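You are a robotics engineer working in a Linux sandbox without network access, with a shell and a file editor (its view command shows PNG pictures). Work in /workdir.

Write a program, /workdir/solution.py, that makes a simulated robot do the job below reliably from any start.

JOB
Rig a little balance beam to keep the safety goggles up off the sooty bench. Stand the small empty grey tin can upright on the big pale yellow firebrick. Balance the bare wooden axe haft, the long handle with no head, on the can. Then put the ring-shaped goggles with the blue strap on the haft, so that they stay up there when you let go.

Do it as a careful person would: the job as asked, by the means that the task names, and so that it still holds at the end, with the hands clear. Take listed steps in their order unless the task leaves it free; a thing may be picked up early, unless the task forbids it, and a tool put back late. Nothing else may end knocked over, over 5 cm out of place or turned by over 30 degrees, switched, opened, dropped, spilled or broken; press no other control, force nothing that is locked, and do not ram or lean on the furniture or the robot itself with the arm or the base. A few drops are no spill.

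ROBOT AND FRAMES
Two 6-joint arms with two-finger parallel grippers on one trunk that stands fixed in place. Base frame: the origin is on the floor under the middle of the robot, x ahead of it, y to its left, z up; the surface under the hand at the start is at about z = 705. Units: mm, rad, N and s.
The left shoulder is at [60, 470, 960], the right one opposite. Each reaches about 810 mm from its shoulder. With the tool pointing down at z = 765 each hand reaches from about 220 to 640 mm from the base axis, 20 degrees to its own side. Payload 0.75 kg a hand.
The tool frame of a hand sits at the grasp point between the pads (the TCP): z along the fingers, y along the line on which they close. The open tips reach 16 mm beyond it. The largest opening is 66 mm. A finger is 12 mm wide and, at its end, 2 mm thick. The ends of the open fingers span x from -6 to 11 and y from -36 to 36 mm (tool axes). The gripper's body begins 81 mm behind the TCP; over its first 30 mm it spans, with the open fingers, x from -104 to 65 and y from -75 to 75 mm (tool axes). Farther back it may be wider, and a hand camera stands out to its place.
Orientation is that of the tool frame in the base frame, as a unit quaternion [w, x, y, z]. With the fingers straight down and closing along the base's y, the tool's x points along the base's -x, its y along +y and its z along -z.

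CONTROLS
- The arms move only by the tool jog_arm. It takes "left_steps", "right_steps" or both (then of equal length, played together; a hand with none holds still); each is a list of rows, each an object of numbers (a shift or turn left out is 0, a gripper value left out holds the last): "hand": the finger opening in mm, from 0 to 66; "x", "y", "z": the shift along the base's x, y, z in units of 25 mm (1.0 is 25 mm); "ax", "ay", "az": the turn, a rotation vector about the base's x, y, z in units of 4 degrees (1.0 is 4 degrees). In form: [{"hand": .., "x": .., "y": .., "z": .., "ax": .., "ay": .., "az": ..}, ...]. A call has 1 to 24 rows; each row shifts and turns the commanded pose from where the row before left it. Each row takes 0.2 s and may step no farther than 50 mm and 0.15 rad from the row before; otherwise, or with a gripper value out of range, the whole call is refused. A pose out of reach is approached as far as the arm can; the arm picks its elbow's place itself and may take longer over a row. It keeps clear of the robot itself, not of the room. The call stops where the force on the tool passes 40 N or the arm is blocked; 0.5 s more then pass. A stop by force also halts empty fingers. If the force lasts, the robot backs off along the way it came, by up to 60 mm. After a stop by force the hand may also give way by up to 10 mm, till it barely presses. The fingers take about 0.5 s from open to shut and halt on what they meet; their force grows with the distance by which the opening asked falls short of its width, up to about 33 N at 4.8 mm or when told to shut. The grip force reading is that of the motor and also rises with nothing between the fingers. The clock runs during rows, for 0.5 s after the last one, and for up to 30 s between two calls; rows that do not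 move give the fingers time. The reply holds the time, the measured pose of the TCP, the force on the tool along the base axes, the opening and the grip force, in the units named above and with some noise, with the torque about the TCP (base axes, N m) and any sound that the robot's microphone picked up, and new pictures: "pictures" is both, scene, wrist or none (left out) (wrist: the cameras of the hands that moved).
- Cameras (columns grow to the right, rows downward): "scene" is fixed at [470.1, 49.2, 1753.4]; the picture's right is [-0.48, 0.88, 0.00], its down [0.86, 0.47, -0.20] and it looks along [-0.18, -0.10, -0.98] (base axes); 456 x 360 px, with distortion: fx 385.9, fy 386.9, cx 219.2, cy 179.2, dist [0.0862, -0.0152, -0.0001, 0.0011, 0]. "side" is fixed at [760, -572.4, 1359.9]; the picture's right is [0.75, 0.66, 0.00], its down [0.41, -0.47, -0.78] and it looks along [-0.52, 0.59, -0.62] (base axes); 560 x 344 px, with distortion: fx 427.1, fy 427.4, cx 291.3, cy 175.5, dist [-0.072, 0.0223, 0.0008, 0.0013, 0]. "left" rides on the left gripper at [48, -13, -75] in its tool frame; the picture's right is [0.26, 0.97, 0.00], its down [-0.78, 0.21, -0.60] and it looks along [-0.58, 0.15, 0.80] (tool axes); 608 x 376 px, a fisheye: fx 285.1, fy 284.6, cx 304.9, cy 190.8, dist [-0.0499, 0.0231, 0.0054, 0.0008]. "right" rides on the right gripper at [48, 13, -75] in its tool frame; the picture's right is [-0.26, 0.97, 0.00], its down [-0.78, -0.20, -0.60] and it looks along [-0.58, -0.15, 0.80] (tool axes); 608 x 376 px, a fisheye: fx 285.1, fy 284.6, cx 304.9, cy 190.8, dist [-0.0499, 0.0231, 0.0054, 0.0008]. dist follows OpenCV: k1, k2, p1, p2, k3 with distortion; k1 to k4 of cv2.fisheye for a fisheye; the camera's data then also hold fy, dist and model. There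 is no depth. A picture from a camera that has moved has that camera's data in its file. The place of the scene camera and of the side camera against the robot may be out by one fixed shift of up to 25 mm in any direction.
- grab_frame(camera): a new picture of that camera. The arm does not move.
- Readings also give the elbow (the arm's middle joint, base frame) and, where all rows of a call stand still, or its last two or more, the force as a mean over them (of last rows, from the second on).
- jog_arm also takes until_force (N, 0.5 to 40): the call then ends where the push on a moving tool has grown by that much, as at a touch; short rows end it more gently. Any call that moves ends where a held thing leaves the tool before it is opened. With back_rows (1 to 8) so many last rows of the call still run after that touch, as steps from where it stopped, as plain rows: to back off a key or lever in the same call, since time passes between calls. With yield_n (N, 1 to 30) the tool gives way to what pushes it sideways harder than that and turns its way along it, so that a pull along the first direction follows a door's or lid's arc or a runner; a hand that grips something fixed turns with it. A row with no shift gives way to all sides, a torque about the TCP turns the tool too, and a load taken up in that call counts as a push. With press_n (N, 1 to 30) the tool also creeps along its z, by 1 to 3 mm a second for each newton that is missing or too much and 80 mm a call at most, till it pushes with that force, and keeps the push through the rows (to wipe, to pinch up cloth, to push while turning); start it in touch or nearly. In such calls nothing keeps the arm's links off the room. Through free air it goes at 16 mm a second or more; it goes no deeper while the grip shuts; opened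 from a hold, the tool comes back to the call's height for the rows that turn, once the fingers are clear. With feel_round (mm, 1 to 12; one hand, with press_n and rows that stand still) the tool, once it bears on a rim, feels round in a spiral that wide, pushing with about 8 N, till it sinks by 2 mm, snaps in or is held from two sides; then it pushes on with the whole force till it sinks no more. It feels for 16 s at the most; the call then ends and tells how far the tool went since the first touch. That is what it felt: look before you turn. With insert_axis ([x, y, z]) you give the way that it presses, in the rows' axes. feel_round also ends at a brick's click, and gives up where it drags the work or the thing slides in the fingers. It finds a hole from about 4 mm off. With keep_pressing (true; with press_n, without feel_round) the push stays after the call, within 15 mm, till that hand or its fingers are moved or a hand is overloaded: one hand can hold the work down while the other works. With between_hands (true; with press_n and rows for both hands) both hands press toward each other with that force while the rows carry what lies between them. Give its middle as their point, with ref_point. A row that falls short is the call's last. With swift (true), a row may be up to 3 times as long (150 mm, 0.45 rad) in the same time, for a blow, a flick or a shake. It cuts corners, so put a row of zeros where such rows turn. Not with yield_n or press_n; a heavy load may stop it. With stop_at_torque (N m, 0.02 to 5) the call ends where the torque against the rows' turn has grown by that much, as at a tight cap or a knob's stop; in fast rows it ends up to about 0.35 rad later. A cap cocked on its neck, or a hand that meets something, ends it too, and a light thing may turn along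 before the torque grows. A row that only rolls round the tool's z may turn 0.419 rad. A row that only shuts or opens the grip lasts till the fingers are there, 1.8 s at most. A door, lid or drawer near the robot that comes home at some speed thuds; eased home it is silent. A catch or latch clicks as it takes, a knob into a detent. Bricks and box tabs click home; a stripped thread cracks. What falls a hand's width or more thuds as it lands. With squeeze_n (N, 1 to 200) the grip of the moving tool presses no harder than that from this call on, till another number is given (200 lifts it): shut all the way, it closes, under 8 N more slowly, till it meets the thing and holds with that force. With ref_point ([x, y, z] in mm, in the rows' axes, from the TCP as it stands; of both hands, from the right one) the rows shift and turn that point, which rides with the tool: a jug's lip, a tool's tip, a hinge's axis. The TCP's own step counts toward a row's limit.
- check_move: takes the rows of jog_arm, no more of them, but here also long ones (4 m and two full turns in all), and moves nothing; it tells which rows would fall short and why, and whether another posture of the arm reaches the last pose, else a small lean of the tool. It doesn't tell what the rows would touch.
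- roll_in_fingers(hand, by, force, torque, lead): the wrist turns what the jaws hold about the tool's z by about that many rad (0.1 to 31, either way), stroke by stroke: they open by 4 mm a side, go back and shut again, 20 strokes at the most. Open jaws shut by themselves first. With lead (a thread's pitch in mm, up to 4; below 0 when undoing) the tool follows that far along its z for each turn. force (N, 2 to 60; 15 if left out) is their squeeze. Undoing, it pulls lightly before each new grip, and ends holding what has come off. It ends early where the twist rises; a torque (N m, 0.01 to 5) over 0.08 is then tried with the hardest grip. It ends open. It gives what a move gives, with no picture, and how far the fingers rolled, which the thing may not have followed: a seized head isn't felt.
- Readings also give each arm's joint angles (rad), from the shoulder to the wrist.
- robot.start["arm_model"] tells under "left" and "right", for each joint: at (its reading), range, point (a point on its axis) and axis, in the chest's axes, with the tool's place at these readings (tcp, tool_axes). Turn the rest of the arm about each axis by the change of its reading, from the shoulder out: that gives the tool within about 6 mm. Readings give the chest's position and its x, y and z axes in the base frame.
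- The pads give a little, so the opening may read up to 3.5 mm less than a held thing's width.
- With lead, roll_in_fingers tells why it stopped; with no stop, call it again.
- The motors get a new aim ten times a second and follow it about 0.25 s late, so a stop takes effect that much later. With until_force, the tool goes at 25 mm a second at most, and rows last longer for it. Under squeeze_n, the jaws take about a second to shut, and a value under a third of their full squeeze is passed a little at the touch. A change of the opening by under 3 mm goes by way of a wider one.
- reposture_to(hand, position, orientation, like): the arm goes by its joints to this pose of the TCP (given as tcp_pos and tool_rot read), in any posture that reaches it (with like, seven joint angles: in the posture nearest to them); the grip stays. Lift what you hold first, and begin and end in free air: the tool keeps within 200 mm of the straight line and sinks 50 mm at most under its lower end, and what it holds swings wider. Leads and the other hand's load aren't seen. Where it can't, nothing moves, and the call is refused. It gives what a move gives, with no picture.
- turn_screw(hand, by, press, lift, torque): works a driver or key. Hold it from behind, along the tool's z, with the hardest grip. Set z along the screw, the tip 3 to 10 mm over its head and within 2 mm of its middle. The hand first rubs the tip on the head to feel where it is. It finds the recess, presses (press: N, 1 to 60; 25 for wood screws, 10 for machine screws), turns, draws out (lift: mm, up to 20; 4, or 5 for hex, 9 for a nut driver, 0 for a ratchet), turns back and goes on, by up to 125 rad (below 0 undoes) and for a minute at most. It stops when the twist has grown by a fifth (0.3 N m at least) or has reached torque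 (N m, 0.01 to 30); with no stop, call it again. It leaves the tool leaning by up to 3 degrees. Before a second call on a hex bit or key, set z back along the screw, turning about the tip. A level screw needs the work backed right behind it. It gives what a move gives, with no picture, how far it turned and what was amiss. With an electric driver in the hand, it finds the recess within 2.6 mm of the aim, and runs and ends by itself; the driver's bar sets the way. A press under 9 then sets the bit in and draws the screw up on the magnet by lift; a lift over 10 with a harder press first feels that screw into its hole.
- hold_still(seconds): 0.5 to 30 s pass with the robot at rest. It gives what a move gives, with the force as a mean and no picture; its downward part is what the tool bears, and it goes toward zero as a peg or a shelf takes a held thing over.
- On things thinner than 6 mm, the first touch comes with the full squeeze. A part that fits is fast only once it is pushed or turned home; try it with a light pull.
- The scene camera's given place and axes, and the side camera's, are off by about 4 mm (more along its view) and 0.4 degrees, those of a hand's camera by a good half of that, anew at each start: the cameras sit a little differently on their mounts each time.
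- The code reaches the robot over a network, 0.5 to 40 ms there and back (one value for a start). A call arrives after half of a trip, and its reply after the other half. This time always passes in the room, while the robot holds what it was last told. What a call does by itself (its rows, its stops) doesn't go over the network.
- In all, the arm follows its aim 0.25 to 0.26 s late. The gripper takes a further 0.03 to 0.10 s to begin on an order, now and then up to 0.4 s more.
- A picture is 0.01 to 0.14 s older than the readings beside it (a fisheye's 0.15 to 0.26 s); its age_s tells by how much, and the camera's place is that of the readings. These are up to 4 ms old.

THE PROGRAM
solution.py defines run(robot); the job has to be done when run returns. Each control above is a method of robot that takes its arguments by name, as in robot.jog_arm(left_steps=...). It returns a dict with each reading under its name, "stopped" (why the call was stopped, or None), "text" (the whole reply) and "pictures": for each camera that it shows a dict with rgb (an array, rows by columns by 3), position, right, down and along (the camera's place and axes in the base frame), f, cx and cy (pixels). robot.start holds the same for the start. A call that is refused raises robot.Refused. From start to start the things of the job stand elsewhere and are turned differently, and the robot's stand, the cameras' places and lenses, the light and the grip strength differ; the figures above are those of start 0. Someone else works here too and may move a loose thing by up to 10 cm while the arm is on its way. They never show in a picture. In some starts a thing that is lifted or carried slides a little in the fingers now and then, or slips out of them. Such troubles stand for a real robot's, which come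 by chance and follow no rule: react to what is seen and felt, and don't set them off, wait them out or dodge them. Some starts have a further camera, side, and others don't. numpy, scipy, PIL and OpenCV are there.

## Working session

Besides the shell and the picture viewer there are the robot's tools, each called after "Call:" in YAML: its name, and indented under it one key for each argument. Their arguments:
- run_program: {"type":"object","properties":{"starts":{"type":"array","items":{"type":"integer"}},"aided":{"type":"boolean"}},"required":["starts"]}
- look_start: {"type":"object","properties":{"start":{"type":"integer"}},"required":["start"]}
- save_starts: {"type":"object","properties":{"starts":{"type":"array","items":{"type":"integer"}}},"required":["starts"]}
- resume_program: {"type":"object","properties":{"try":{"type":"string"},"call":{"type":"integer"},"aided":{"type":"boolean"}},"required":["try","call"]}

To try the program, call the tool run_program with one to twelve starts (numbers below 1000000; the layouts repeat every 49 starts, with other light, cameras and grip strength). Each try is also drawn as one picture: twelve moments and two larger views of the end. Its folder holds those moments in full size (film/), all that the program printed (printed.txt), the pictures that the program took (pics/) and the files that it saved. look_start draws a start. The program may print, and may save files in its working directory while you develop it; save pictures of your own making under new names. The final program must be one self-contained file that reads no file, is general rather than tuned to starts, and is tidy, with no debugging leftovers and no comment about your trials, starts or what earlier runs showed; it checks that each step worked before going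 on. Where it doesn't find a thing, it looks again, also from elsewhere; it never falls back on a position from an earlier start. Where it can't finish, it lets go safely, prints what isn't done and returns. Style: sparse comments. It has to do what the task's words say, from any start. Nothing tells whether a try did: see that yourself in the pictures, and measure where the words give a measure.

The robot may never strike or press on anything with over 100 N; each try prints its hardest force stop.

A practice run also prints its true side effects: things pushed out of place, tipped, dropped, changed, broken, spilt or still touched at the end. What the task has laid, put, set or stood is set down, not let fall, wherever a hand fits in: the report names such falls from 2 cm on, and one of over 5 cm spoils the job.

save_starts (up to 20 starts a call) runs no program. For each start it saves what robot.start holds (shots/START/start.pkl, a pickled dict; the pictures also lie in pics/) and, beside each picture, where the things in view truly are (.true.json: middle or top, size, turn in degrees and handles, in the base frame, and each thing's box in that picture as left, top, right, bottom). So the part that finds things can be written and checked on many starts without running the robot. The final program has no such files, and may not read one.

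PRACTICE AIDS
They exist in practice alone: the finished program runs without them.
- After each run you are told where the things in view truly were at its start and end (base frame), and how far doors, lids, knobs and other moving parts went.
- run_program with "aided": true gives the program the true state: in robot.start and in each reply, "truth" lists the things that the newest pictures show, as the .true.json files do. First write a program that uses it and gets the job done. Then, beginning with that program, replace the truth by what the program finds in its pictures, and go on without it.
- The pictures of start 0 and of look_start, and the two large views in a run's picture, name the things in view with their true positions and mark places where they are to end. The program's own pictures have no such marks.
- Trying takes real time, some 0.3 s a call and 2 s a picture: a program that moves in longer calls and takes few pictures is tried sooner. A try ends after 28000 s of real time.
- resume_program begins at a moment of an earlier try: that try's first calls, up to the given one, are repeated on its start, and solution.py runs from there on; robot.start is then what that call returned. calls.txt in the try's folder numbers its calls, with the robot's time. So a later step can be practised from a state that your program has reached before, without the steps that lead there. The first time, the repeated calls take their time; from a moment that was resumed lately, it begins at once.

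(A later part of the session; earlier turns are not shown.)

```bash
cd /workdir; ls; wc -l src/*.py; cat build.sh; cat src/a_geom.py
```

```text
__pycache__
ba.py
build.sh
core.py
crops.py
dev.py
fit0.py
gog.npy
kin.py
mont.py
ov.py
pics
runs
shots
solution.py
solution_dev.py
src
start0
summ.py
t1.py
t10.py
t11.py
t12.py
t2.py
t3.py
t4.py
t5.py
t6.py
t7.py
t8.py
t9.py
v
vis0.py
  246 src/a_geom.py
  130 src/b_pic.py
   80 src/c_arm.py
  221 src/d_world.py
  187 src/e_rig.py
  144 src/f_plan.py
  111 src/g_job.py
 1119 total
cat /workdir/src/[a-z]_*.py > /workdir/core.py
"""Stand the can on the firebrick, balance the axe haft on it and set the goggles on the haft.

The things are found by fitting their outlines to the pictures. The same fit calibrates the
arms and cameras as the job goes on. Units: mm and rad, base frame.
"""
import collections
import functools
import itertools

import cv2
import numpy as np
from scipy.interpolate import CubicSpline
from scipy.spatial.transform import Rotation

BENCH = 705.0
BRICK = np.array([230.0, 114.0, 64.0])
CAN_RADIUS, CAN_HEIGHT = 45.0, 120.0
HAFT_HALF, HAFT_HEIGHT = 230.0, 22.0
YELLOW, GREY, WHITE, BLUE = range(4)
SIDES = {'left': 1, 'right': -1}
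UP = np.array([0.0, 0.0, 1.0])
DEG = np.pi / 180


class Trouble(Exception):
    """A step did not work out."""


# ---------------------------------------------------------------- geometry

def rot(v):
    return cv2.Rodrigues(np.asarray(v, float))[0]


def rotvec(R):
    return Rotation.from_matrix(R).as_rotvec()


def wrap(a):
    return (a + np.pi) % (2 * np.pi) - np.pi


def flat(angle):
    return np.array([np.cos(angle), np.sin(angle), 0.0])


def bearing(v):
    return np.arctan2(v[1], v[0])


def lever(p):
    """Takes a twist about p to the same twist about the origin."""
    M = np.eye(6)
    M[:3, 3:] = np.cross(np.eye(3), p)
    return M


class Pose:
    def __init__(self, p=(0, 0, 0), R=np.eye(3)):
        self.p, self.R = np.array(p, float), np.array(R, float)

    def __matmul__(self, other):
        return Pose(self(other.p), self.R @ other.R)

    def __call__(self, points):
        return np.asarray(points, float) @ self.R.T + self.p

    def inv(self):
        return Pose(-self.p @ self.R, self.R.T)

    def shifted(self, d):
        return Pose(self.p + d, self.R)

    def nudged(self, twist):
        return Pose(self.p + twist[:3], rot(twist[3:]) @ self.R)

    def twist_to(self, other):
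        return np.r_[other.p - self.p, rotvec(other.R @ self.R.T)]

    def tilt(self):
        return np.arccos(np.clip(self.R[2, 2], -1, 1))

    def yaw(self):
        return bearing(self.R[:, 0])


def level(p, yaw=0.0):
    return Pose(p, rot(yaw * UP))


def hand_pose(p, heading, lean):
    """Fingers down and leaning toward the heading; they close level, across it."""
    return Pose(p, rot(heading * UP) @ rot([0, -lean, 0]) @ np.diag([-1.0, 1.0, -1.0]))


def heading_of(hand):
    return bearing(hand.R[:, 1]) - np.pi / 2


def pick(image, uv):
    i = np.rint(uv).astype(int)
    return image[np.clip(i[..., 1], 0, image.shape[0] - 1), np.clip(i[..., 0], 0, image.shape[1] - 1)]


def sample(image, uv):
    uv = uv.astype(np.float32)
    return cv2.remap(image, uv[..., 0], uv[..., 1], cv2.INTER_LINEAR, borderMode=cv2.BORDER_REPLICATE)


def sigmoid(x):
    return 1 / (1 + np.exp(-np.clip(x, -30, 30)))


# ---------------------------------------------------------------- shapes

class Mesh:
    """Quads from (grid of points, colour, closed) parts."""

    def __init__(self, *parts):
        points, faces, colours = [], [], []
        for grid, colour, closed in parts:
            index = np.arange(grid[..., 0].size).reshape(grid.shape[:2]) + sum(map(len, points))
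            if closed:
                index = np.c_[index, index[:, 0]]
            quads = np.dstack([index[:-1, :-1], index[1:, :-1], index[1:, 1:], index[:-1, 1:]]).reshape(-1, 4)
            points.append(grid.reshape(-1, 3))
            faces.append(quads)
            colours += [colour] * len(quads)
        self.points, self.faces, self.colours = np.vstack(points), np.vstack(faces), np.array(colours)
        beside = {}
        for i, face in enumerate(self.faces):
            for ends in zip(face, np.roll(face, 1)):
                beside.setdefault(tuple(sorted(ends)), []).append(i)
        self.edges = np.array(list(beside))
        self.beside = np.array([(f[0], f[-1]) for f in beside.values()])
        quads = self.points[self.faces]
        self.middles = quads.mean(1)
        self.normals = np.cross(quads[:, 2] - quads[:, 0], quads[:, 3] - quads[:, 1])

    def depth(self, picture, pose):
        """Distance per pixel; the pose is in the camera's frame."""
        image = np.full(picture.blind.shape, np.inf, np.float32)
        uv = np.rint(picture.project(pose(self.points)) * 16).astype(np.int32)
        middles = pose(self.middles)
        far = np.linalg.norm(middles, axis=1)
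        for i in np.argsort(-far):
            if middles[i, 2] > 0:
                cv2.fillConvexPoly(image, uv[self.faces[i]], float(far[i]), shift=4)
        return image

    def outline(self, picture, pose):
        """Points on the outline, their outward directions in the picture, and their colours."""
        uv = picture.project(pose(self.points))
        cover = np.zeros(2 * np.array(picture.blind.shape), np.uint8)
        for quad in np.rint((2 * uv + 0.5) * 16).astype(np.int32)[self.faces[pose(self.middles)[:, 2] > 0]]:
            cv2.fillConvexPoly(cover, quad, 1, shift=4)
        front = np.sum(self.normals * (pose.inv().p - self.middles), 1) > 0
        a, b = self.beside.T
        edge = np.flatnonzero((a == b) | (front[a] != front[b]))
        run = uv[self.edges[edge, 1]] - uv[self.edges[edge, 0]]
        length = np.hypot(*run.T) + 1e-9
        ends = np.cumsum(length)
        at = np.arange(0, ends[-1], np.clip(ends[-1] / 250, 2, 6))
        j = np.searchsorted(ends, at)
        edge, part = edge[j], ((ends[j] - at) / length[j])[:, None]
        X = self.points[self.edges[edge, 0]] * part + self.points[self.edges[edge, 1]] * (1 - part)
        u, n = picture.project(pose(X)), (run[j] / length[j, None])[:, ::-1] * [1, -1]
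        ahead, behind = pick(cover, 2 * (u + 1.2 * n) + 0.5), pick(cover, 2 * (u - 1.2 * n) + 0.5)
        inward = np.sum((picture.project(pose(0.99 * X + 0.01 * self.middles[a[edge]])) - u) * n, 1) > 0
        n[np.where(ahead == behind, inward, ahead > behind)] *= -1
        keep = (ahead + behind < 2) & (pose(X)[:, 2] > 0)
        return X[keep], n[keep], self.colours[a[edge]][keep]


def circle(count):
    a = np.linspace(0, 2 * np.pi, count, endpoint=False)
    return np.c_[np.cos(a), np.sin(a)]


def stack(ring, layers):
    return np.array([np.c_[ring * scale, np.full(len(ring), z)] for scale, z in layers])


def brick_mesh(whole):
    corners = np.array([[1, 1], [-1, 1], [-1, -1], [1, -1], [1, 1]]) * BRICK[:2] / 2
    ring = np.vstack([np.linspace(a, b, 8, endpoint=False) for a, b in zip(corners, corners[1:])])
    top = [(scale, BRICK[2]) for scale in (1, 0.75, 0.5, 0.25, 0.001)]
    return Mesh((stack(ring, [(1, 0), (1, 21), (1, 42)] * whole + top), YELLOW, True))


def can_mesh():
    wall = [(1, z) for z in np.linspace(0, CAN_HEIGHT, 7)]
    return Mesh((stack(CAN_RADIUS * circle(40), [(0.001, 0), *wall, (0.5, CAN_HEIGHT), (0.001, CAN_HEIGHT)]), GREY, True))


def haft_mesh():
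    x = np.r_[-HAFT_HALF, np.linspace(-HAFT_HALF, HAFT_HALF, 24), HAFT_HALF]
    width = np.interp(np.abs(x), [40, 120, 190, 215, 230], [15.2, 16, 17.3, 17.2, 15.5])
    height = np.interp(np.abs(x), [120, 230], [10.6, 9.3])
    width[[0, -1]] = height[[0, -1]] = 0.01
    ring = circle(20)
    return Mesh((np.array([np.c_[np.full(20, a), w * ring[:, 0], 11.3 + h * ring[:, 1]]
                           for a, w, h in zip(x, width, height)]), YELLOW, True))


def goggles_mesh():
    """The frame lies toward -y, its nose notch down; the strap sinks toward +y."""
    half = np.array([(0, 75.2), (24.5, 74.8), (49, 72), (66.5, 64.3), (75, 50), (75, 33.5), (69.5, 16.5),
                     (56, 5.5), (40.5, 3.4), (27, 11), (14.5, 18.8), (0, 22.3)])
    loop = np.vstack([half, half[-2::-1] * [-1, 1]])
    x, z = CubicSpline(np.arange(len(loop)), loop, bc_type='periodic')(np.arange(0, len(loop) - 1, 0.5)).T
    frame = np.array([np.c_[x, 0.0056 * x * x + y, z] for y in (-80.3, -59.8, -39.3)])
    half = np.array([(76.5, -6.2, 27), (80.8, 18.4, 22), (75.7, 41.4, 14.8), (58.2, 62, 6.2), (32.4, 74.3, 1), (0, 77.8, 0)])
    arc = np.vstack([half, half[-2::-1] * [-1, 1, 1]])
    arc = CubicSpline(np.arange(len(arc)), arc)(np.linspace(0, len(arc) - 1, 31))
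    return Mesh((frame, WHITE, True), (np.array([arc, arc + 20.3 * UP]), BLUE, False))


SOLIDS = {'brick': brick_mesh(True), 'can': can_mesh(), 'haft': haft_mesh(), 'goggles': goggles_mesh()}
# The brick's shaded sides look like the bench, so only its top is traced.
TRACED = dict(SOLIDS, brick=brick_mesh(False))
THINGS = list(SOLIDS)


def finger_sections(width):
    """Corners of each finger's cross sections from tip to root, in tool axes."""
    sections = [(16, (-4, 10), 3), (-25, (-10, 16), 23), (-45, (-14, 24), 42), (-81, (-22, 27), 44)]
    return np.array([[[(x, side * (width / 2 + y), z) for x in xs for y in (0, thick)]
                      for z, xs, thick in sections] for side in (-1, 1)], float)


def finger_points(width, count=6):
    sections = finger_sections(width)
    return np.linspace(sections[:, :-1], sections[:, 1:], count, axis=2)


BODY_POINTS = np.array([*itertools.product((-34, 0, 34), np.linspace(-75, 75, 9), (-81, -111)),
                        *itertools.product(np.linspace(-104, 65, 9), (-30, 0, 30), (-81, -111))])
BALL = np.array([np.divide(v, np.linalg.norm(v)) for v in itertools.product((-1, 0, 1), repeat=3) if any(v)])


@functools.lru_cache(None)
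def hand_points(width):
    return np.vstack([finger_points(width).reshape(-1, 3), BODY_POINTS])
```

```bash
cd /workdir; cat src/b_pic.py src/c_arm.py
```

```text
# ---------------------------------------------------------------- pictures

class Picture:
    """One picture with its lens, its blind parts and how well each pixel fits each colour."""

    def __init__(self, name, data, arm=None, bench_colour=None):
        self.name, self.rgb = name, np.asarray(data['rgb'], np.float32)
        axes = np.array([data['right'], data['down'], data['along']], float).T
        self.given = Pose(data['position'], Rotation.from_matrix(axes).as_matrix())
        self.focal = np.array([data['f'], data.get('fy', data['f'])], float)
        self.centre = np.array([data['cx'], data['cy']], float)
        self.fisheye = data.get('model') == 'fisheye'
        self.dist = np.r_[data.get('dist', []), np.zeros(5)]
        self.blind = np.ones(self.rgb.shape[:2], np.uint8)
        self.blind[2:-2, 2:-2] = 0
        if arm:
            self.hide_fingers(arm)
        log = np.log(cv2.GaussianBlur(self.rgb, (0, 0), 0.6) + 12)
        self.bench_colour = self.find_bench_colour(log) if bench_colour is None else bench_colour
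        if self.bench_colour is not None:
            log = log - self.bench_colour
        r, g, b = np.moveaxis(log, -1, 0)
        light, cool, green = g, b - r, g - (r + b) / 2
        self.tones = np.dstack([light, 1.6 * cool, 3 * green])
        pale = sigmoid((cool - 0.17) / 0.05)
        self.chance = np.dstack([sigmoid((light + 4 * green - 0.45) / 0.12) * sigmoid((0.33 - cool) / 0.06),
                                 pale * sigmoid((0.7 - cool) / 0.08) * sigmoid((0.5 - light) / 0.1),
                                 pale * sigmoid((0.7 - cool) / 0.08) * sigmoid((light - 0.05) / 0.12),
                                 sigmoid((cool - 0.5) / 0.12)]).astype(np.float32)

    def project(self, P):
        """Pixels of points given in the camera's frame."""
        k, r = self.dist, np.hypot(P[..., 0], P[..., 1]) + 1e-9
        if self.fisheye:
            t = np.minimum(np.arctan2(r, P[..., 2]), 1.6)
            s = t * t
            xy = P[..., :2] * (t * (1 + s * (k[0] + s * (k[1] + s * (k[2] + s * k[3])))) / r)[..., None]
        else:
            z = np.maximum(P[..., 2], r / 1.5)
            x, y = P[..., 0] / z, P[..., 1] / z
            s = x * x + y * y
            g = 1 + s * (k[0] + s * (k[1] + s * k[4]))
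            xy = np.stack([x * g + 2 * k[2] * x * y + k[3] * (s + 2 * x * x),
                           y * g + k[2] * (s + 2 * y * y) + 2 * k[3] * x * y], -1)
        return xy * self.focal + self.centre

    def hide_fingers(self, arm):
        to_camera = self.given.inv() @ arm.read
        fingers = finger_points(arm.width, 9)
        fingers[:, 1:, :, 1::2, 1] *= np.linspace(1, 1.5, 18).reshape(2, 9, 1)
        cover = np.zeros_like(self.blind)
        for piece in fingers.reshape(6, -1, 3):
            cv2.fillConvexPoly(cover, cv2.convexHull(self.project(to_camera(piece)).astype(np.int32)), 1)
        rows, columns = np.indices(cover.shape)
        cover[np.hypot(columns - self.centre[0], rows - self.centre[1]) > 1.07 * self.focal[0]] = 1
        self.blind |= cv2.dilate(cover, np.ones((9, 9), np.uint8))

    def find_bench_colour(self, log):
        spots = np.array(list(itertools.product(range(320, 620, 10), range(-600, 600, 10), [BENCH])))
        uv = self.project(self.given.inv()(spots))
        colours = pick(log, uv[pick(self.blind, uv) == 0])
        if len(colours) < 300:
            return None
        warmth = colours[:, 0] - colours[:, 2]
        return np.median(colours[warmth >= np.percentile(warmth, 35)], 0)

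    def edges(self, uv, normals, colours, reach):
        """Along each normal: how far off the thing's edge lies, and how sure that is."""
        steps = np.arange(-np.ceil(reach.max()) - 3, np.ceil(reach.max()) + 3.1, 0.5)
        line, rows = uv[:, None] + steps[:, None] * normals[:, None], np.arange(len(uv))
        tones, rgb, blind = sample(self.tones, line), sample(self.rgb, line), pick(self.blind, line)
        chance = sample(self.chance, line)[rows, :, colours]
        jump = np.linalg.norm(tones[:, 8:-4] - tones[:, 4:-8], axis=2)
        inside = (chance[:, :-12] + chance[:, 2:-10] + chance[:, 4:-8]) / 3
        inside = np.where(colours[:, None] == BLUE, np.maximum(inside, chance[:, 4:-8]), inside)
        outside = (chance[:, 12:] + chance[:, 10:-2] + chance[:, 8:-4]) / 3
        score = jump / (jump + 0.25) * (0.1 + inside) * (1.1 - outside) * (1 - (blind[:, :-12] | blind[:, 12:]))
        steps = steps[6:-6]
        score *= np.abs(steps) <= reach[:, None]
        best = np.argmax(score * np.exp(-0.5 * (steps / reach[:, None]) ** 2), 1)
        slope = np.linalg.norm(rgb[:, 8:-4] - rgb[:, 4:-8], axis=2)
        near = np.abs(np.arange(len(steps)) - best[:, None]) <= 2
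        j = np.clip(np.argmax(slope * near, 1), 1, len(steps) - 2)
        a, b, c = slope[rows, j - 1], slope[rows, j], slope[rows, j + 1]
        fine = np.clip(0.25 * (c - a) / np.maximum(2 * b - a - c, 1e-3), -0.5, 0.5)
        return steps[j] + fine, np.clip(3 * score[rows, best] - 0.25, 0, 1)

    def candidates(self, camera, name, rest, count=5):
        """Likely poses on the bench of a thing that lies like `rest`."""
        cell, pad = 4.0, 66
        xs, ys = np.arange(220, 680, cell), np.arange(-680, 680, cell)
        gx, gy = np.meshgrid(xs[0] + cell * np.arange(-pad, len(xs) + pad),
                             ys[0] + cell * np.arange(-pad, len(ys) + pad), indexing='ij')
        to_camera, planes = camera.inv(), {}

        def plane(colour, z, inside):
            key = colour, 16 * round(z / 16), inside
            if key not in planes:
                uv = self.project(to_camera(np.dstack([gx, gy, np.full_like(gx, rest.p[2] + key[1])])))
                chance = sample(np.ascontiguousarray(self.chance[..., colour]), uv)
                if colour == BLUE:
                    chance = cv2.dilate(chance, np.ones((3, 3), np.uint8))
                planes[key] = (chance - 0.5 if inside else -0.7 * chance) * (1 - pick(self.blind, uv))
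            return planes[key]

        mesh = TRACED[name]
        some = np.linspace(0, len(mesh.middles) - 1, 47).astype(int)
        middles = mesh.middles @ rest.R.T
        marks = [(middles[i], mesh.colours[i], True) for i in some]
        body = (mesh.points @ rest.R.T)
        hull = cv2.convexHull(np.float32((body[:, None, :2] + 16 * circle(12)).reshape(-1, 2)))[:, 0]
        hull = np.vstack([hull, hull[:1]])
        run = np.r_[0, np.cumsum(np.hypot(*np.diff(hull, axis=0).T))]
        for at in np.linspace(0, run[-1], 47, endpoint=False):
            marks.append((np.array([*(np.interp(at, run, h) for h in hull.T), middles[:, 2].mean()]), mesh.colours[0], False))
        yaws = np.arange(0, 360 if name == 'goggles' else 180, 3 if name == 'haft' else 10) * DEG
        scores = np.zeros((len(yaws), len(xs), len(ys)), np.float32)
        for score, yaw in zip(scores, yaws):
            turn = rot(yaw * UP)
            for X, colour, inside in marks:
                i, j = np.rint((turn @ X)[:2] / cell).astype(int) + pad
                score += plane(colour, X[2], inside)[i:i + len(xs), j:j + len(ys)]
        best, found = scores.max(0), []
        while len(found) < count and best.max() > 0:
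            i, j = np.unravel_index(best.argmax(), best.shape)
            found.append(Pose([xs[i], ys[j], rest.p[2]], rot(yaws[scores[:, i, j].argmax()] * UP) @ rest.R))
            best[np.hypot(xs[:, None] - xs[i], ys - ys[j]) < 45] = 0
        return found


# ---------------------------------------------------------------- arms

class Arm:
    """Kinematics and latest readings of one arm."""
    JOINTS = [0, 1, 3, 4, 5, 6]
    PLAY = np.array([6, 20, 8, 8, 6, 8]) / 1000

    def __init__(self, side, start):
        model = {key: np.array(value) for key, value in start['arm_model'][side].items()}
        chest = Pose(start['chest position'], np.array(start['chest axes']).T)
        self.side, self.sign = side, SIDES[side]
        self.zero, self.limits = model['at'][self.JOINTS], model['range'][self.JOINTS]
        self.pivots, self.axes = chest(model['point'][self.JOINTS]), model['axis'][self.JOINTS] @ chest.R.T
        self.axes /= np.linalg.norm(self.axes, axis=1, keepdims=True)
        self.tip = Pose(chest(model['tcp']), Rotation.from_matrix(chest.R @ model['tool_axes'].T).as_matrix())
        self.shoulder = self.pivots[1]
        self.upper, self.fore, self.hand = np.linalg.norm(np.diff([*self.pivots[[1, 2, 4]], self.tip.p], axis=0), axis=1)
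        self.lead, self.play = np.zeros(6), self.PLAY
        self.take(start)

    def take(self, reply):
        w, x, y, z = reply[self.side + '_tool_rot']
        self.read = Pose(reply[self.side + '_tcp_pos'], Rotation.from_quat([x, y, z, w]).as_matrix())
        self.q = self.solve(self.read, np.array(reply[self.side + '_joint angles'])[self.JOINTS])[0]
        self.width = float(reply[self.side + '_grip_width'])
        self.force = np.array(reply[self.side + '_contact_force'])

    def learn_play(self, meant, moved):
        """Friction lets each joint trail its aim by some play, which shows in small corrections."""
        way = np.sign(meant) * (np.abs(meant) > 0.002) * (np.abs(self.lead) >= self.play)
        change = np.clip(0.4 * way * (meant - moved), -0.3 * self.play, 0.003)
        self.play = np.clip(self.play + change, self.PLAY / 3, self.PLAY * 2)
        self.lead = np.where(way, way * self.play, np.clip(self.lead + meant - moved, -self.play, self.play))

    def chain(self, q):
        """The tool's pose, the joints' places and the Jacobian at the TCP."""
        link, pivots, axes = Pose(), [], []
        for pivot, axis, angle in zip(self.pivots, self.axes, q - self.zero):
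            pivots.append(link(pivot))
            axes.append(link.R @ axis)
            turn = rot(axis * angle)
            link = link @ Pose(pivot - turn @ pivot, turn)
        tool, pivots, axes = link @ self.tip, np.array(pivots), np.array(axes)
        return tool, pivots, np.vstack([np.cross(axes, tool.p - pivots).T, axes.T])

    def solve(self, goal, q):
        """Joint angles for a pose, from a guess, and how far they miss it."""
        scale = np.repeat([1.0, 200.0], 3)
        for _ in range(30):
            tool, _, J = self.chain(q)
            miss, J = tool.twist_to(goal) * scale, J * scale[:, None]
            if np.linalg.norm(miss) < 0.02:
                break
            step = np.linalg.solve(J.T @ J + 25 * np.eye(6), J.T @ miss)
            q = q + step * min(1, 0.3 / np.abs(step).max())
        return q, np.linalg.norm(miss)

    def posture(self, hand):
        """The span from shoulder to wrist, and the forearm's axes."""
        span = hand.p - self.hand * hand.R[:, 2] - self.shoulder
        far = np.linalg.norm(span)
        fold = np.clip((self.fore ** 2 + far ** 2 - self.upper ** 2) / (2 * self.fore * far), -1, 1)
        return span, rot(bearing(span) * UP) @ rot([0, np.arccos(span[2] / far) + np.arccos(fold), 0])

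    def room(self, hand):
        """The least margin, about in mm, to full stretch and to awkward wrist postures."""
        span, forearm = self.posture(hand)
        far, (x, y, z) = np.linalg.norm(span), hand.R[:, 2] @ forearm
        bend, swivel = np.arccos(np.clip(z, -1, 1)), abs(np.arctan2(y, x))
        roll = abs(wrap(heading_of(hand) - bearing(span)))
        return min(self.upper + self.fore - far, 2 * (far - 230), 300 * (bend - 0.12), 300 * (2.1 - bend),
                   200 * (1.7 - swivel), 200 * (2.95 - roll - 0.5 * swivel))

    def points(self, hand, width):
        """Points on the hand, wrist and forearm."""
        span, forearm = self.posture(hand)
        links = np.vstack([hand(np.outer([-135, -165], UP)), self.shoulder + span - np.outer(range(0, 250, 40), forearm[:, 2])])
        return np.vstack([hand(hand_points(round(width))), (links[:, None] + 40 * BALL).reshape(-1, 3)])
```

```bash
cd /workdir; cat src/d_world.py
```

```text
# ---------------------------------------------------------------- what is known

def spread(shift, turn):
    return np.r_[np.broadcast_to(shift, 3), np.broadcast_to(turn, 3) * DEG]


class World:
    """A Kalman filter over the errors of arms and cameras and the poses of the things."""
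    SLACK = spread(1.5, 0.15)

    def __init__(self, arms):
        self.arms, self.base, self.holder = arms, {}, {}
        names = [(side, part) for side in SIDES for part in ('joints', 'slack', 'mount')] + ['scene', 'side', 'bloom'] + THINGS
        self.at = {name: slice(6 * i, 6 * i + 6) for i, name in enumerate(names)}
        self.x, self.P = np.zeros(6 * len(names)), np.eye(6 * len(names))
        for side, arm in arms.items():
            self.forget((side, 'slack'), self.SLACK)
            self.forget((side, 'mount'), spread(2.2, 0.25))
            # The joint errors turn the hand by degrees but shift its tip by millimetres only.
            J, i = arm.chain(arm.q)[2][:3] / 5, self.at[side, 'joints']
            self.P[i, i] = np.linalg.inv(np.diag((np.array([1.2, 1.5, 2, 3, 3, 3]) * DEG) ** -2.0) + J.T @ J)
        for camera in ('scene', 'side'):
            self.forget(camera, spread(14, 0.45))
        self.postures = {side: arm.read for side, arm in arms.items()}
        self.random = np.random.default_rng(0)

    def forget(self, key, deviation):
        i = self.at[key]
        self.x[i] = self.P[i] = self.P[:, i] = 0
        self.P[i, i] = np.diag(np.square(deviation))

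    def loosen(self, key, deviation):
        i = self.at[key]
        self.P[i, i] += np.diag(np.square(deviation))

    def state(self):
        return self.x.copy(), self.P.copy(), dict(self.base), dict(self.holder)

    def restore(self, state):
        self.x, self.P, self.base, self.holder = (part.copy() for part in state)

    def put(self, name, pose, deviation, holder=None):
        """Start a thing's estimate anew; a held thing is kept in the frame of its hand."""
        self.holder[name] = holder
        self.base[name] = self.hand(holder).inv() @ pose if holder else pose
        self.forget(name, deviation)

    def lose(self, name):
        self.base.pop(name, None)
        self.holder[name] = None

    def arms_moved(self):
        for side, arm in self.arms.items():
            twist, i = self.postures[side].twist_to(arm.read), self.at[side, 'slack']
            keep = np.exp(-np.linalg.norm(twist * np.repeat([1, 200], 3)) / 200)
            self.x[i] *= keep
            self.P[i] *= keep
            self.P[:, i] *= keep
            self.loosen((side, 'slack'), self.SLACK * np.sqrt(1 - keep ** 2))
            self.postures[side] = arm.read

    def hand(self, side, effect=False):
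        """The hand's true pose and, if asked, how the state moves it."""
        arm = self.arms[side]
        tool, _, J = arm.chain(arm.q + self.x[self.at[side, 'joints']])
        tool = tool.nudged(self.x[self.at[side, 'slack']])
        if not effect:
            return tool
        A = np.zeros((6, len(self.x)))
        A[:, self.at[side, 'joints']], A[:, self.at[side, 'slack']] = lever(tool.p) @ J, lever(tool.p)
        return tool, A

    def joints_for(self, side, pose, guess):
        """The joint readings at which the hand is truly at this pose."""
        errors = self.x[self.at[side, 'joints']]
        return self.arms[side].solve(pose.nudged(-self.x[self.at[side, 'slack']]), guess + errors)[0] - errors

    def carried(self, key, local, side):
        parent, A = self.hand(side, True) if side else (Pose(), np.zeros((6, len(self.x))))
        pose = parent @ local.nudged(self.x[self.at[key]])
        A[:, self.at[key]] = lever(pose.p) @ np.kron(np.eye(2), parent.R)
        return pose, A

    def thing(self, name):
        return self.carried(name, self.base[name], self.holder[name])

    def pose(self, name):
        return self.thing(name)[0]

    def camera(self, picture):
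        if picture.name in SIDES:
            return self.carried((picture.name, 'mount'), self.arms[picture.name].read.inv() @ picture.given, picture.name)
        return self.carried(picture.name, picture.given, None)

    def arm_depth(self, picture):
        """Distance per pixel to the arms."""
        image, to_camera = np.full(picture.blind.shape, np.inf, np.float32), self.camera(picture)[0].inv()
        for side, arm in self.arms.items():
            if side == picture.name:
                continue
            hand, pivots = self.hand(side), arm.chain(arm.q)[1]
            links = np.linspace(pivots[[1, 2, 4]], [*pivots[[2, 4]], hand([0, 0, -125])], 8).reshape(-1, 1, 3)
            pieces = list(links + 42 * np.array(list(itertools.product((-1, 0, 1), repeat=3))) / 1.2)
            pieces += [hand(BODY_POINTS * [1.15, 1, 1]), *hand(finger_points(arm.width)).reshape(6, -1, 3)]
            for piece in sorted(map(to_camera, pieces), key=lambda P: -np.linalg.norm(P.mean(0))):
                if piece[:, 2].min() > 10:
                    cv2.fillConvexPoly(image, cv2.convexHull(picture.project(piece).astype(np.int32)),
                                       float(np.linalg.norm(piece.mean(0))))
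        return image

    def fronts(self, picture, names):
        """For each thing, the distance per pixel to whatever may hide it."""
        to_camera, arms = self.camera(picture)[0].inv(), self.arm_depth(picture)
        depths = {name: SOLIDS[name].depth(picture, to_camera @ self.pose(name)) for name in self.base}
        return {name: cv2.erode(np.min([arms - 30] + [d for other, d in depths.items() if other != name], 0),
                                np.ones((5, 5), np.uint8)) for name in names}

    def trace(self, picture, names, fronts):
        """The visible outline points, and how each moves in the picture with the state."""
        camera, camera_effect = self.camera(picture)
        to_camera, parts = camera.inv(), []
        for k, name in enumerate(names):
            pose, effect = self.thing(name)
            X, normals, colours = TRACED[name].outline(picture, to_camera @ pose)
            X = pose(X)
            uv = picture.project(to_camera(X))
            seen = (pick(picture.blind, uv) == 0) & (np.linalg.norm(X - camera.p, axis=1) < pick(fronts[name], uv) + 4)
            X, uv = X[seen], uv[seen]
            G = np.stack([picture.project(to_camera(X + 0.01 * e)) - uv for e in np.eye(3)], -1) / 0.01
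            D = np.concatenate([G, np.cross(X[:, None], G)], -1) @ (effect - camera_effect)
            D[np.arange(len(X)), :, self.at['bloom'].start + colours[seen]] = normals[seen]
            uv = uv + normals[seen] * self.x[self.at['bloom']][colours[seen], None]
            # Near the camera, errors of the shapes count for more than those of the picture.
            blur = np.hypot(1, 0.45 * picture.focal[0] / np.linalg.norm(X - camera.p, axis=1))
            parts.append((uv, normals[seen], colours[seen], D, blur, np.full(len(X), k)))
        return [np.concatenate(part) for part in zip(*parts)]

    def rough_match(self, picture, uv, normals, colours, D):
        """A random search along the ways in which the outlines are least certain."""
        some = np.linspace(0, len(uv) - 1, min(len(uv), 200)).astype(int)
        uv, normals, colours, D = uv[some], normals[some], colours[some], D[some]
        _, sizes, ways = np.linalg.svd(D.reshape(2 * len(uv), -1), full_matrices=False)
        ways = ways[sizes > 1.5 * np.sqrt(len(uv))][:6]
        if not len(ways):
            return np.zeros(D.shape[-1])
        D, index = D @ ways.T, np.arange(len(uv))
        tries = 1.2 * self.random.normal(size=(1500, len(ways)))
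        tries[0] = 0
        for gap, jitter in ((5, 0.3), (4, 0.15), (3, 0.08), (2.5, 0.04), (2.5, 0)):
            moved = uv + np.einsum('nij,tj->tni', D, tries)
            inner = np.where(colours == BLUE, 1.0, gap)[:, None] * normals
            score = (pick(picture.chance, moved - inner) - pick(picture.chance, moved + gap * normals))[:, index, colours]
            score = np.sum(score * (1 - pick(picture.blind, moved + gap * normals)), 1) - 0.01 * len(uv) * np.sum(tries ** 2, 1)
            best = tries[np.argsort(-score)[:15]]
            tries = np.vstack([best, np.repeat(best, 25, 0) + jitter * self.random.normal(size=(375, len(ways)))])
        return best[0] @ ways

    def fit(self, picture, names):
        """Update on the outlines of these things. Gives each one's points in view and the share borne out."""
        self.forget('bloom', np.full(6, 0.4))
        result = {name: (0, 0.0) for name in names}
        if not names or picture.bench_colour is None:
            return result
        prior, root = self.x.copy(), np.linalg.cholesky(self.P + 1e-12 * np.eye(len(self.x)))
        fronts = self.fronts(picture, names)
        uv, normals, colours, D, _, _ = self.trace(picture, names, fronts)
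        if len(uv) < 12:
            return result
        z = self.rough_match(picture, uv, normals, colours, D @ root)
        for reach in (9, 6, 4, 3, 3):
            self.x = prior + root @ z
            if reach in (9, 4):
                fronts = self.fronts(picture, names)
            uv, normals, colours, D, blur, owner = self.trace(picture, names, fronts)
            if len(uv) < 12:
                self.x = prior
                return result
            off, sure = picture.edges(uv, normals, colours, reach * blur)
            J = np.einsum('ni,nij->nj', normals, D) @ root
            aim = off + J @ z
            for _ in range(4):
                weight = sure / (1 + ((aim - J @ z) / (reach * blur / 4)) ** 2) / (1.5 * blur) ** 2
                H = np.eye(len(z)) + J.T @ (weight[:, None] * J)
                z = np.linalg.solve(H, J.T @ (weight * aim))
        self.x, self.P = prior + root @ z, root @ np.linalg.solve(H, root.T)
        good = (np.abs(aim - J @ z) < 1.5 * blur) * np.minimum(1, 2 * sure)
        return {name: (int(np.sum(owner == k)), float(good[owner == k].mean()) if np.any(owner == k) else 0.0)
                for k, name in enumerate(names)}

    def observe(self, picture):
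        """Update on all known things. Gives those that are seen and those that are missing from their place."""
        names, missing = [name for name in THINGS if name in self.base], []
        while True:
            before = self.state()
            result = self.fit(picture, names)
            weak = [name for name in names if result[name][0] and result[name][1] < 0.35]
            if not weak:
                return [name for name in names if result[name][0] >= 25], missing
            self.restore(before)
            worst = min(weak, key=lambda name: result[name][1])
            names.remove(worst)
            if result[worst][0] >= 40:
                missing.append(worst)

    def search(self, picture, name, rests=(level(BENCH * UP),)):
        """Look for a thing all over the bench."""
        before, best = self.state(), (0, None)
        if picture.bench_colour is None:
            return False
        for rest in rests:
            for pose in picture.candidates(self.camera(picture)[0], name, rest):
                self.put(name, pose, spread([25, 25, 0.5], [0.4, 0.4, 10]))
                count, share = self.fit(picture, [name])[name]
                if count >= 40 and share > 0.5 and share * count ** 0.25 > best[0]:
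                    best = share * count ** 0.25, self.state()
                self.restore(before)
        if best[1]:
            self.restore(best[1])
        return best[1] is not None
```

```bash
cd /workdir; cat src/e_rig.py src/f_plan.py
```

```text
# ---------------------------------------------------------------- moving and looking

# Rounded boxes round each obstacle: middle y, half length, half width, corner radius, height.
BOUNDS = {'brick': [(0, 115, 57, 0, 64)], 'can': [(0, 0, 0, 45, 120)], 'haft': [(0, 230, 17, 0, 23)],
          'goggles': [(0, 30, 25, 53, 50), (-50, 36, 0, 31, 76)],
          'bench': [(0, 900, 1200, 0, 100)], 'trunk': [(0, 200, 600, 0, 230)],
          'tools': [(0, 300, 900, 0, 40)], 'anvil': [(0, 200, 900, 0, 230)]}
FAST, CARRY, SLOW = 36, 20, 6


def gaps(points, obstacles):
    least = np.full(len(obstacles), np.inf)
    for i, (name, pose) in enumerate(obstacles.items()):
        P = pose.inv()(points)
        for middle, length, width, radius, height in BOUNDS[name]:
            out = np.hypot(*np.maximum(np.abs(P[:, :2] - [0, middle]) - [length, width], 0).T) - radius
            up = np.abs(P[:, 2] - height / 2) - height / 2
            out = np.where(out == 0, -np.inf, out)
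            least[i] = min(least[i], np.min(np.where((out > 0) & (up > 0), np.hypot(out, up), np.maximum(out, up))))
    return least


def clearance(points, obstacles):
    return gaps(points, obstacles).min(initial=np.inf)


def stand_off(hand, distance):
    """The hand drawn back from its grip: steeply at first, then along the fingers."""
    steep = UP - hand.R[:, 2]
    return hand.shifted(min(distance, 40) * steep / np.linalg.norm(steep) - max(distance - 40, 0) * hand.R[:, 2])


class Rig:
    """Moves the hands in true coordinates and keeps the world up to date."""

    def __init__(self, robot):
        self.robot = robot
        self.arms = {side: Arm(side, robot.start) for side in SIDES}
        self.world = World(self.arms)
        self.fixed_cameras = [name for name in robot.start['pictures'] if name not in SIDES]
        self.bench_colours, self.grip_width = {}, 0
        for name, data in robot.start['pictures'].items():
            self.develop(name, data)

    def develop(self, camera, data):
        picture = Picture(camera, data, self.arms.get(camera), self.bench_colours.get(camera))
        self.bench_colours[camera] = picture.bench_colour
        return picture

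    def picture(self, camera):
        return self.develop(camera, self.robot.grab_frame(camera=camera)['pictures'][camera])

    def load(self, side):
        return next((name for name, holder in self.world.holder.items() if holder == side), None)

    def obstacles(self):
        things = {name: self.world.pose(name) for name in self.world.base if not self.world.holder[name]}
        beyond = max(0, things['brick'].p[0] - 525) if 'brick' in things else 0
        return dict(things, bench=level([0, 0, BENCH - 100]), trunk=level([15, 0, BENCH]),
                    tools=level([905 + beyond, 0, BENCH]), anvil=level([890 + beyond, 0, BENCH]))

    def jog(self, side, rows):
        """Gives whether all the rows ran."""
        for i in range(0, len(rows), 24):
            reply = self.robot.jog_arm(**{side + '_steps': rows[i:i + 24]})
            for arm in self.arms.values():
                arm.take(reply)
            self.world.arms_moved()
            if reply['stopped']:
                self.arms[side].lead = np.zeros(6)
            load = self.load(side)
            if load and self.arms[side].width < 0.3 * self.grip_width:
                self.world.lose(load)
                raise Trouble(f'the {load} slipped out of the fingers')
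            if reply['stopped']:
                return False
        return True

    def fingers(self, side, width, steps=1):
        for _ in range(3):
            widths = np.linspace(self.arms[side].width, width, steps + 1)[1:].clip(0, 66)
            if self.jog(side, [{'hand': float(w)} for w in widths] + [{}] * 3):
                return

    def follow(self, side, poses):
        """Gives whether the hand went all the way."""
        arm, rows = self.arms[side], []
        q = start = arm.q
        aim = arm.chain(q + arm.lead)[0]
        for pose in poses:
            goal = self.world.joints_for(side, pose, q)
            lead, arm.lead = arm.lead, np.clip(arm.lead + 12 * (goal - q), -arm.play, arm.play)
            q, last, aim = goal, aim, arm.chain(goal + arm.lead)[0]
            twist = last.twist_to(aim)
            parts = int(max(np.linalg.norm(twist[:3]) / 48, np.linalg.norm(twist[3:]) / 0.145, np.abs(arm.lead - lead).max() / 0.03)) + 1
            row = twist / parts / np.repeat([25, 4 * DEG], 3)
            rows += [dict(zip(('x', 'y', 'z', 'ax', 'ay', 'az'), row.tolist()))] * parts
        done = self.jog(side, rows + [{}])
        if done and len(poses) == 1 and np.abs(q - start).max() < 0.08:
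            arm.learn_play(q - start, arm.q - start)
        return done

    def line(self, side, a, b, step):
        """Poses from a to b, eased at both ends, turning the way that the wrist can."""
        headings = []
        for pose in a, b:
            out = bearing(self.arms[side].posture(pose)[0])
            headings.append(out + wrap(heading_of(pose) - out))
        turn = headings[1] - headings[0]
        rest = rotvec(rot(-turn * UP) @ b.R @ a.R.T)
        count = int(1.3 * max(np.linalg.norm(b.p - a.p), 280 * np.hypot(turn, np.linalg.norm(rest))) / step) + 1
        pace = np.minimum(np.minimum(np.arange(count), np.arange(count)[::-1]) + 1, 3)
        return [Pose(a.p + t * (b.p - a.p), rot(t * turn * UP) @ rot(t * rest) @ a.R) for t in np.cumsum(pace) / pace.sum()]

    def move(self, side, goal, step=SLOW, within=None):
        """A straight move. Near full stretch the joints' friction alone can stop it."""
        for tries in range(1, 4):
            if self.follow(side, self.line(side, self.world.hand(side), goal, step / tries)):
                return within and self.settle(side, goal, within)
        raise Trouble(f'the {side} arm is held up')

    def settle(self, side, goal, within):
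        for _ in range(5):
            miss = self.world.hand(side).twist_to(goal)
            if max(np.linalg.norm(miss[:3]), 70 * np.linalg.norm(miss[3:])) < within:
                return
            self.follow(side, self.line(side, self.world.hand(side), goal, 10))

    def route(self, side, a, b):
        """The corners of the shortest clear way from a to b, and its margin."""
        arm, obstacles, load = self.arms[side], self.obstacles(), self.load(side)
        carried = (a.inv() @ self.world.pose(load))(SOLIDS[load].points) if load else np.empty((0, 3))

        def free(pose):
            return gaps(np.vstack([arm.points(pose, arm.width), pose(carried)]), obstacles)

        ends = [(pose, free(pose), arm.room(pose)) for pose in (a, b)]

        @functools.lru_cache(None)
        def margin(start, stop):
            least = 0
            for pose in self.line(side, start, stop, 20):
                wanted = np.min([gap + 0.2 * np.linalg.norm((pose.p - end.p)[:2]) for end, gap, _ in ends], 0).clip(None, 28)
                least = min(least, np.min(free(pose) - wanted) + 3, arm.room(pose) - min(40, *(0.6 * room for *_, room in ends)))
                if least < -30:
                    break
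            return least

        def exits(end):
            inward = flat(bearing(arm.shoulder - end.p))
            return [end] + [end.shifted(d * way) for d in (80, 170) for way in (inward, [0, arm.sign, 0])]

        @functools.lru_cache(None)
        def over(pose, z):
            return Pose([*pose.p[:2], z], pose.R) if z > pose.p[2] + 1 else pose

        top, ways = max(a.p[2], b.p[2]), [[a, b]]
        for z, near, far in itertools.product(np.arange(top, max(top, 1070) + 1, 25), exits(a), exits(b)):
            ways.append(list(dict.fromkeys([a, near, over(near, z), over(far, z), far, b])))
        best = (-np.inf, None)
        for way in sorted(ways, key=lambda way: sum(np.linalg.norm(p.p - q.p) + 30 for p, q in zip(way, way[1:]))):
            least = 0
            for leg in zip(way, way[1:]):
                if least > best[0]:
                    least = min(least, margin(*leg))
            if least > best[0]:
                best = least, way
            if least == 0:
                break
        return best

    def travel(self, side, goal):
        for tries in range(1, 4):
            margin, way = self.route(side, self.world.hand(side), goal)
            if margin < -18:
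                raise Trouble(f'there is no clear way for the {side} hand')
            step = (CARRY if self.load(side) else FAST) / tries
            if self.follow(side, [pose for leg in zip(way, way[1:]) for pose in self.line(side, *leg, step)]):
                return
        raise Trouble(f'the {side} arm is held up')

    def park(self, side):
        goal = hand_pose([300, 480 * SIDES[side], 1080], 0, 0)
        if np.linalg.norm(self.world.hand(side).p - goal.p) > 40:
            self.travel(side, goal)


# ---------------------------------------------------------------- planning

SUPPORT = dict(zip(THINGS[1:], THINGS))
SPINS = {'can': np.arange(0, 360, 15) * DEG, 'haft': (0, np.pi), 'goggles': (0,)}
# The goggles on the haft's back: nose notch astride it, the strap's back lying on it.
SEAT = Pose([0, 0, -10.5], rot([7.7 * DEG, 0, 0]))
HOPELESS = 40

Grip = collections.namedtuple('Grip', 'pose opening cost')
Pick = collections.namedtuple('Pick', 'cost side grip spin')
Plan = collections.namedtuple('Plan', 'cost choice pick')


def make_grips():
    """Hand poses in each thing's frame: on the can's wall, the haft's middle, the goggles' brow or strap."""
    grips = collections.defaultdict(list)
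    for lean in np.arange(0, 56, 5) * DEG:
        cos, sin = np.cos(lean), np.sin(lean)
        for side in (-1, 1):
            wall = [3 + 7 * sin, side * (CAN_RADIUS - 2), CAN_HEIGHT - min(13, 25 * cos - 16 * sin + 1)]
            grips['can'].append(Grip(hand_pose(wall, 0, lean), 42, (lean / 0.6) ** 2))
            for opening, cost in (66, 0), (56, 1):
                grips['goggles'].append(Grip(hand_pose([0, -59, 60], (side + 1) * np.pi / 2, lean), opening, (lean / 0.6) ** 2 + cost))
            if lean < 46 * DEG:
                grips['goggles'].append(Grip(hand_pose([side * 80, 12, 36], -np.pi / 2, lean), 40, 5 + (lean / 0.6) ** 2))
        if lean < 46 * DEG:
            for (opening, cost), back in itertools.product(((56, 0), (42, 1)), (0, 15)):
                middle = [-back, 0, 3.5 + 16 * cos + 8 * sin]
                grips['haft'].append(Grip(hand_pose(middle, 0, lean), opening, (lean / 0.5) ** 2 + cost + back / 20))
    return grips


GRIPS = make_grips()


def spun(pose, angle):
    return pose @ level([0, 0, 0], angle)


def shortage(have, want):
    return 7 * max(0.0, 1 - have / want) ** 2 if have > 0 else HOPELESS - have


def cheapest(options):
    return min(options, key=lambda option: option[0], default=Plan(np.inf, None, None))


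def goal_on(name, poses, choice):
    """Where a thing is to go: along the brick, turned on the can, or facing one end of the haft."""
    support = poses[SUPPORT[name]]
    if name == 'can':
        return level(support([choice, 0, BRICK[2]]))
    if name == 'haft':
        return level(support([0, 0, CAN_HEIGHT - 1]), choice)
    along = support.inv()(poses['can'].p)[0]
    return level(support([along, 0, HAFT_HEIGHT / 2]) + HAFT_HEIGHT / 2 * UP, support.yaw() + choice) @ SEAT


class Planner:
    """Chooses arms, grips and places so that the steps that are left lie within easy reach."""

    def __init__(self, arms):
        self.arms = arms

    def strain(self, side, hand, lift):
        arm = self.arms[side]
        return shortage(min(arm.room(hand), arm.room(hand.shifted(lift * UP)) + 5, arm.room(stand_off(hand, 100)) + 30) - 5, 70)

    @functools.lru_cache(None)
    def picks(self, name, pose):
        """The ways to take hold of a thing, crowding aside. With no pose, it is taken to lie handy."""
        found = []
        for side, grip, spin in itertools.product(self.arms, GRIPS[name], SPINS[name]):
            strain = self.strain(side, spun(pose, spin) @ grip.pose, 60) if pose else HOPELESS * (side == 'right')
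            if strain < HOPELESS:
                found.append(Pick(strain + grip.cost, side, grip, spin))
        return sorted(found, key=lambda pick: pick.cost)

    def crowding(self, name, pick, poses):
        if name not in poses:
            return 0
        arm, hand = self.arms[pick.side], spun(poses[name], pick.spin) @ pick.grip.pose
        points = np.vstack([arm.points(stand_off(hand, back), pick.grip.opening) for back in (0, 40, 100)])
        if points[:, 2].min() < BENCH:
            return HOPELESS
        others = {other: poses[other] for other in THINGS if other in poses and other != name}
        stack = {other: pose for other, pose in others.items() if pose.p[2] > BENCH + 40}
        above = np.vstack([points[::3] + lift * UP for lift in (60, 120, 180)])
        return (shortage(clearance(points, others) + 8, 26) + shortage(clearance(points, stack) - 8, 35)
                + 3 * (clearance(above, stack) < 15))

    @functools.lru_cache(None)
    def put(self, name, side, held, goal):
        """The cost and the spin of the best way to bring a held thing to its goal."""
        return min((self.strain(side, spun(goal, spin) @ held, 30), spin) for spin in SPINS[name])

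    def step(self, name, poses, goal):
        best = Plan(np.inf, None, None)
        for pick in self.picks(name, poses.get(name)):
            if pick.cost >= best.cost:
                break
            cost = pick.cost + self.put(name, pick.side, pick.grip.pose, goal)[0]
            if cost < best.cost:
                best = cheapest([best, Plan(cost + self.crowding(name, pick, poses), goal, pick)])
        return best

    def choices(self, name, poses):
        """The choices for goal_on, with their own costs."""
        if name == 'can':
            return [(offset, 1.5 * (offset / 56) ** 2) for offset in np.linspace(-56, 56, 5)]
        if name == 'haft':
            room = poses['anvil'].p[0] - BOUNDS['anvil'][0][1] - 20 - poses['can'].p[0]
            return [(yaw, 0) for yaw in np.arange(45, 136, 7.5) * DEG if HAFT_HALF * abs(np.cos(yaw)) < max(room, 40)]
        return [(-np.pi / 2, 0), (np.pi / 2, 0)]

    def best(self, name, poses):
        """This step's choice and pick, for the least cost of it and all later ones."""
        options, later = [], THINGS[THINGS.index(name) + 1:]
        for choice, cost in self.choices(name, poses):
            goal = goal_on(name, poses, choice)
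            step = self.step(name, poses, goal)
            if later and cost + step.cost < cheapest(options).cost:
                after = {**poses, name: goal}
                if name == 'can':
                    after.pop('goggles', None)
                cost += self.best(later[0], after).cost
            options.append(Plan(cost + step.cost, choice, step.pick))
        return cheapest(options)

    def aside(self, poses):
        """A way to lay the goggles down where they are out of the way and easy to take."""
        others = {name: pose for name, pose in poses.items() if name not in ('goggles', 'bench', 'anvil')}

        def merit(spot):
            rim = spot + np.c_[83 * circle(24), np.full(24, 10)]
            space = gaps(rim, others) + [55 * (name == 'tools') for name in others]
            from_stack = np.linalg.norm((spot - poses['can'].p)[:2]) - HAFT_HALF - 30
            return min(*space, from_stack, 75) - np.linalg.norm(spot - poses['goggles'].p) / 20

        spot = max((np.array([x, y, BENCH]) for x in range(400, 561, 20) for y in range(220, 461, 20)), key=merit)
        out = bearing(spot - self.arms['left'].shoulder)
        return cheapest(self.step('goggles', poses, level(spot, out + turn)) for turn in (0, np.pi))
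```

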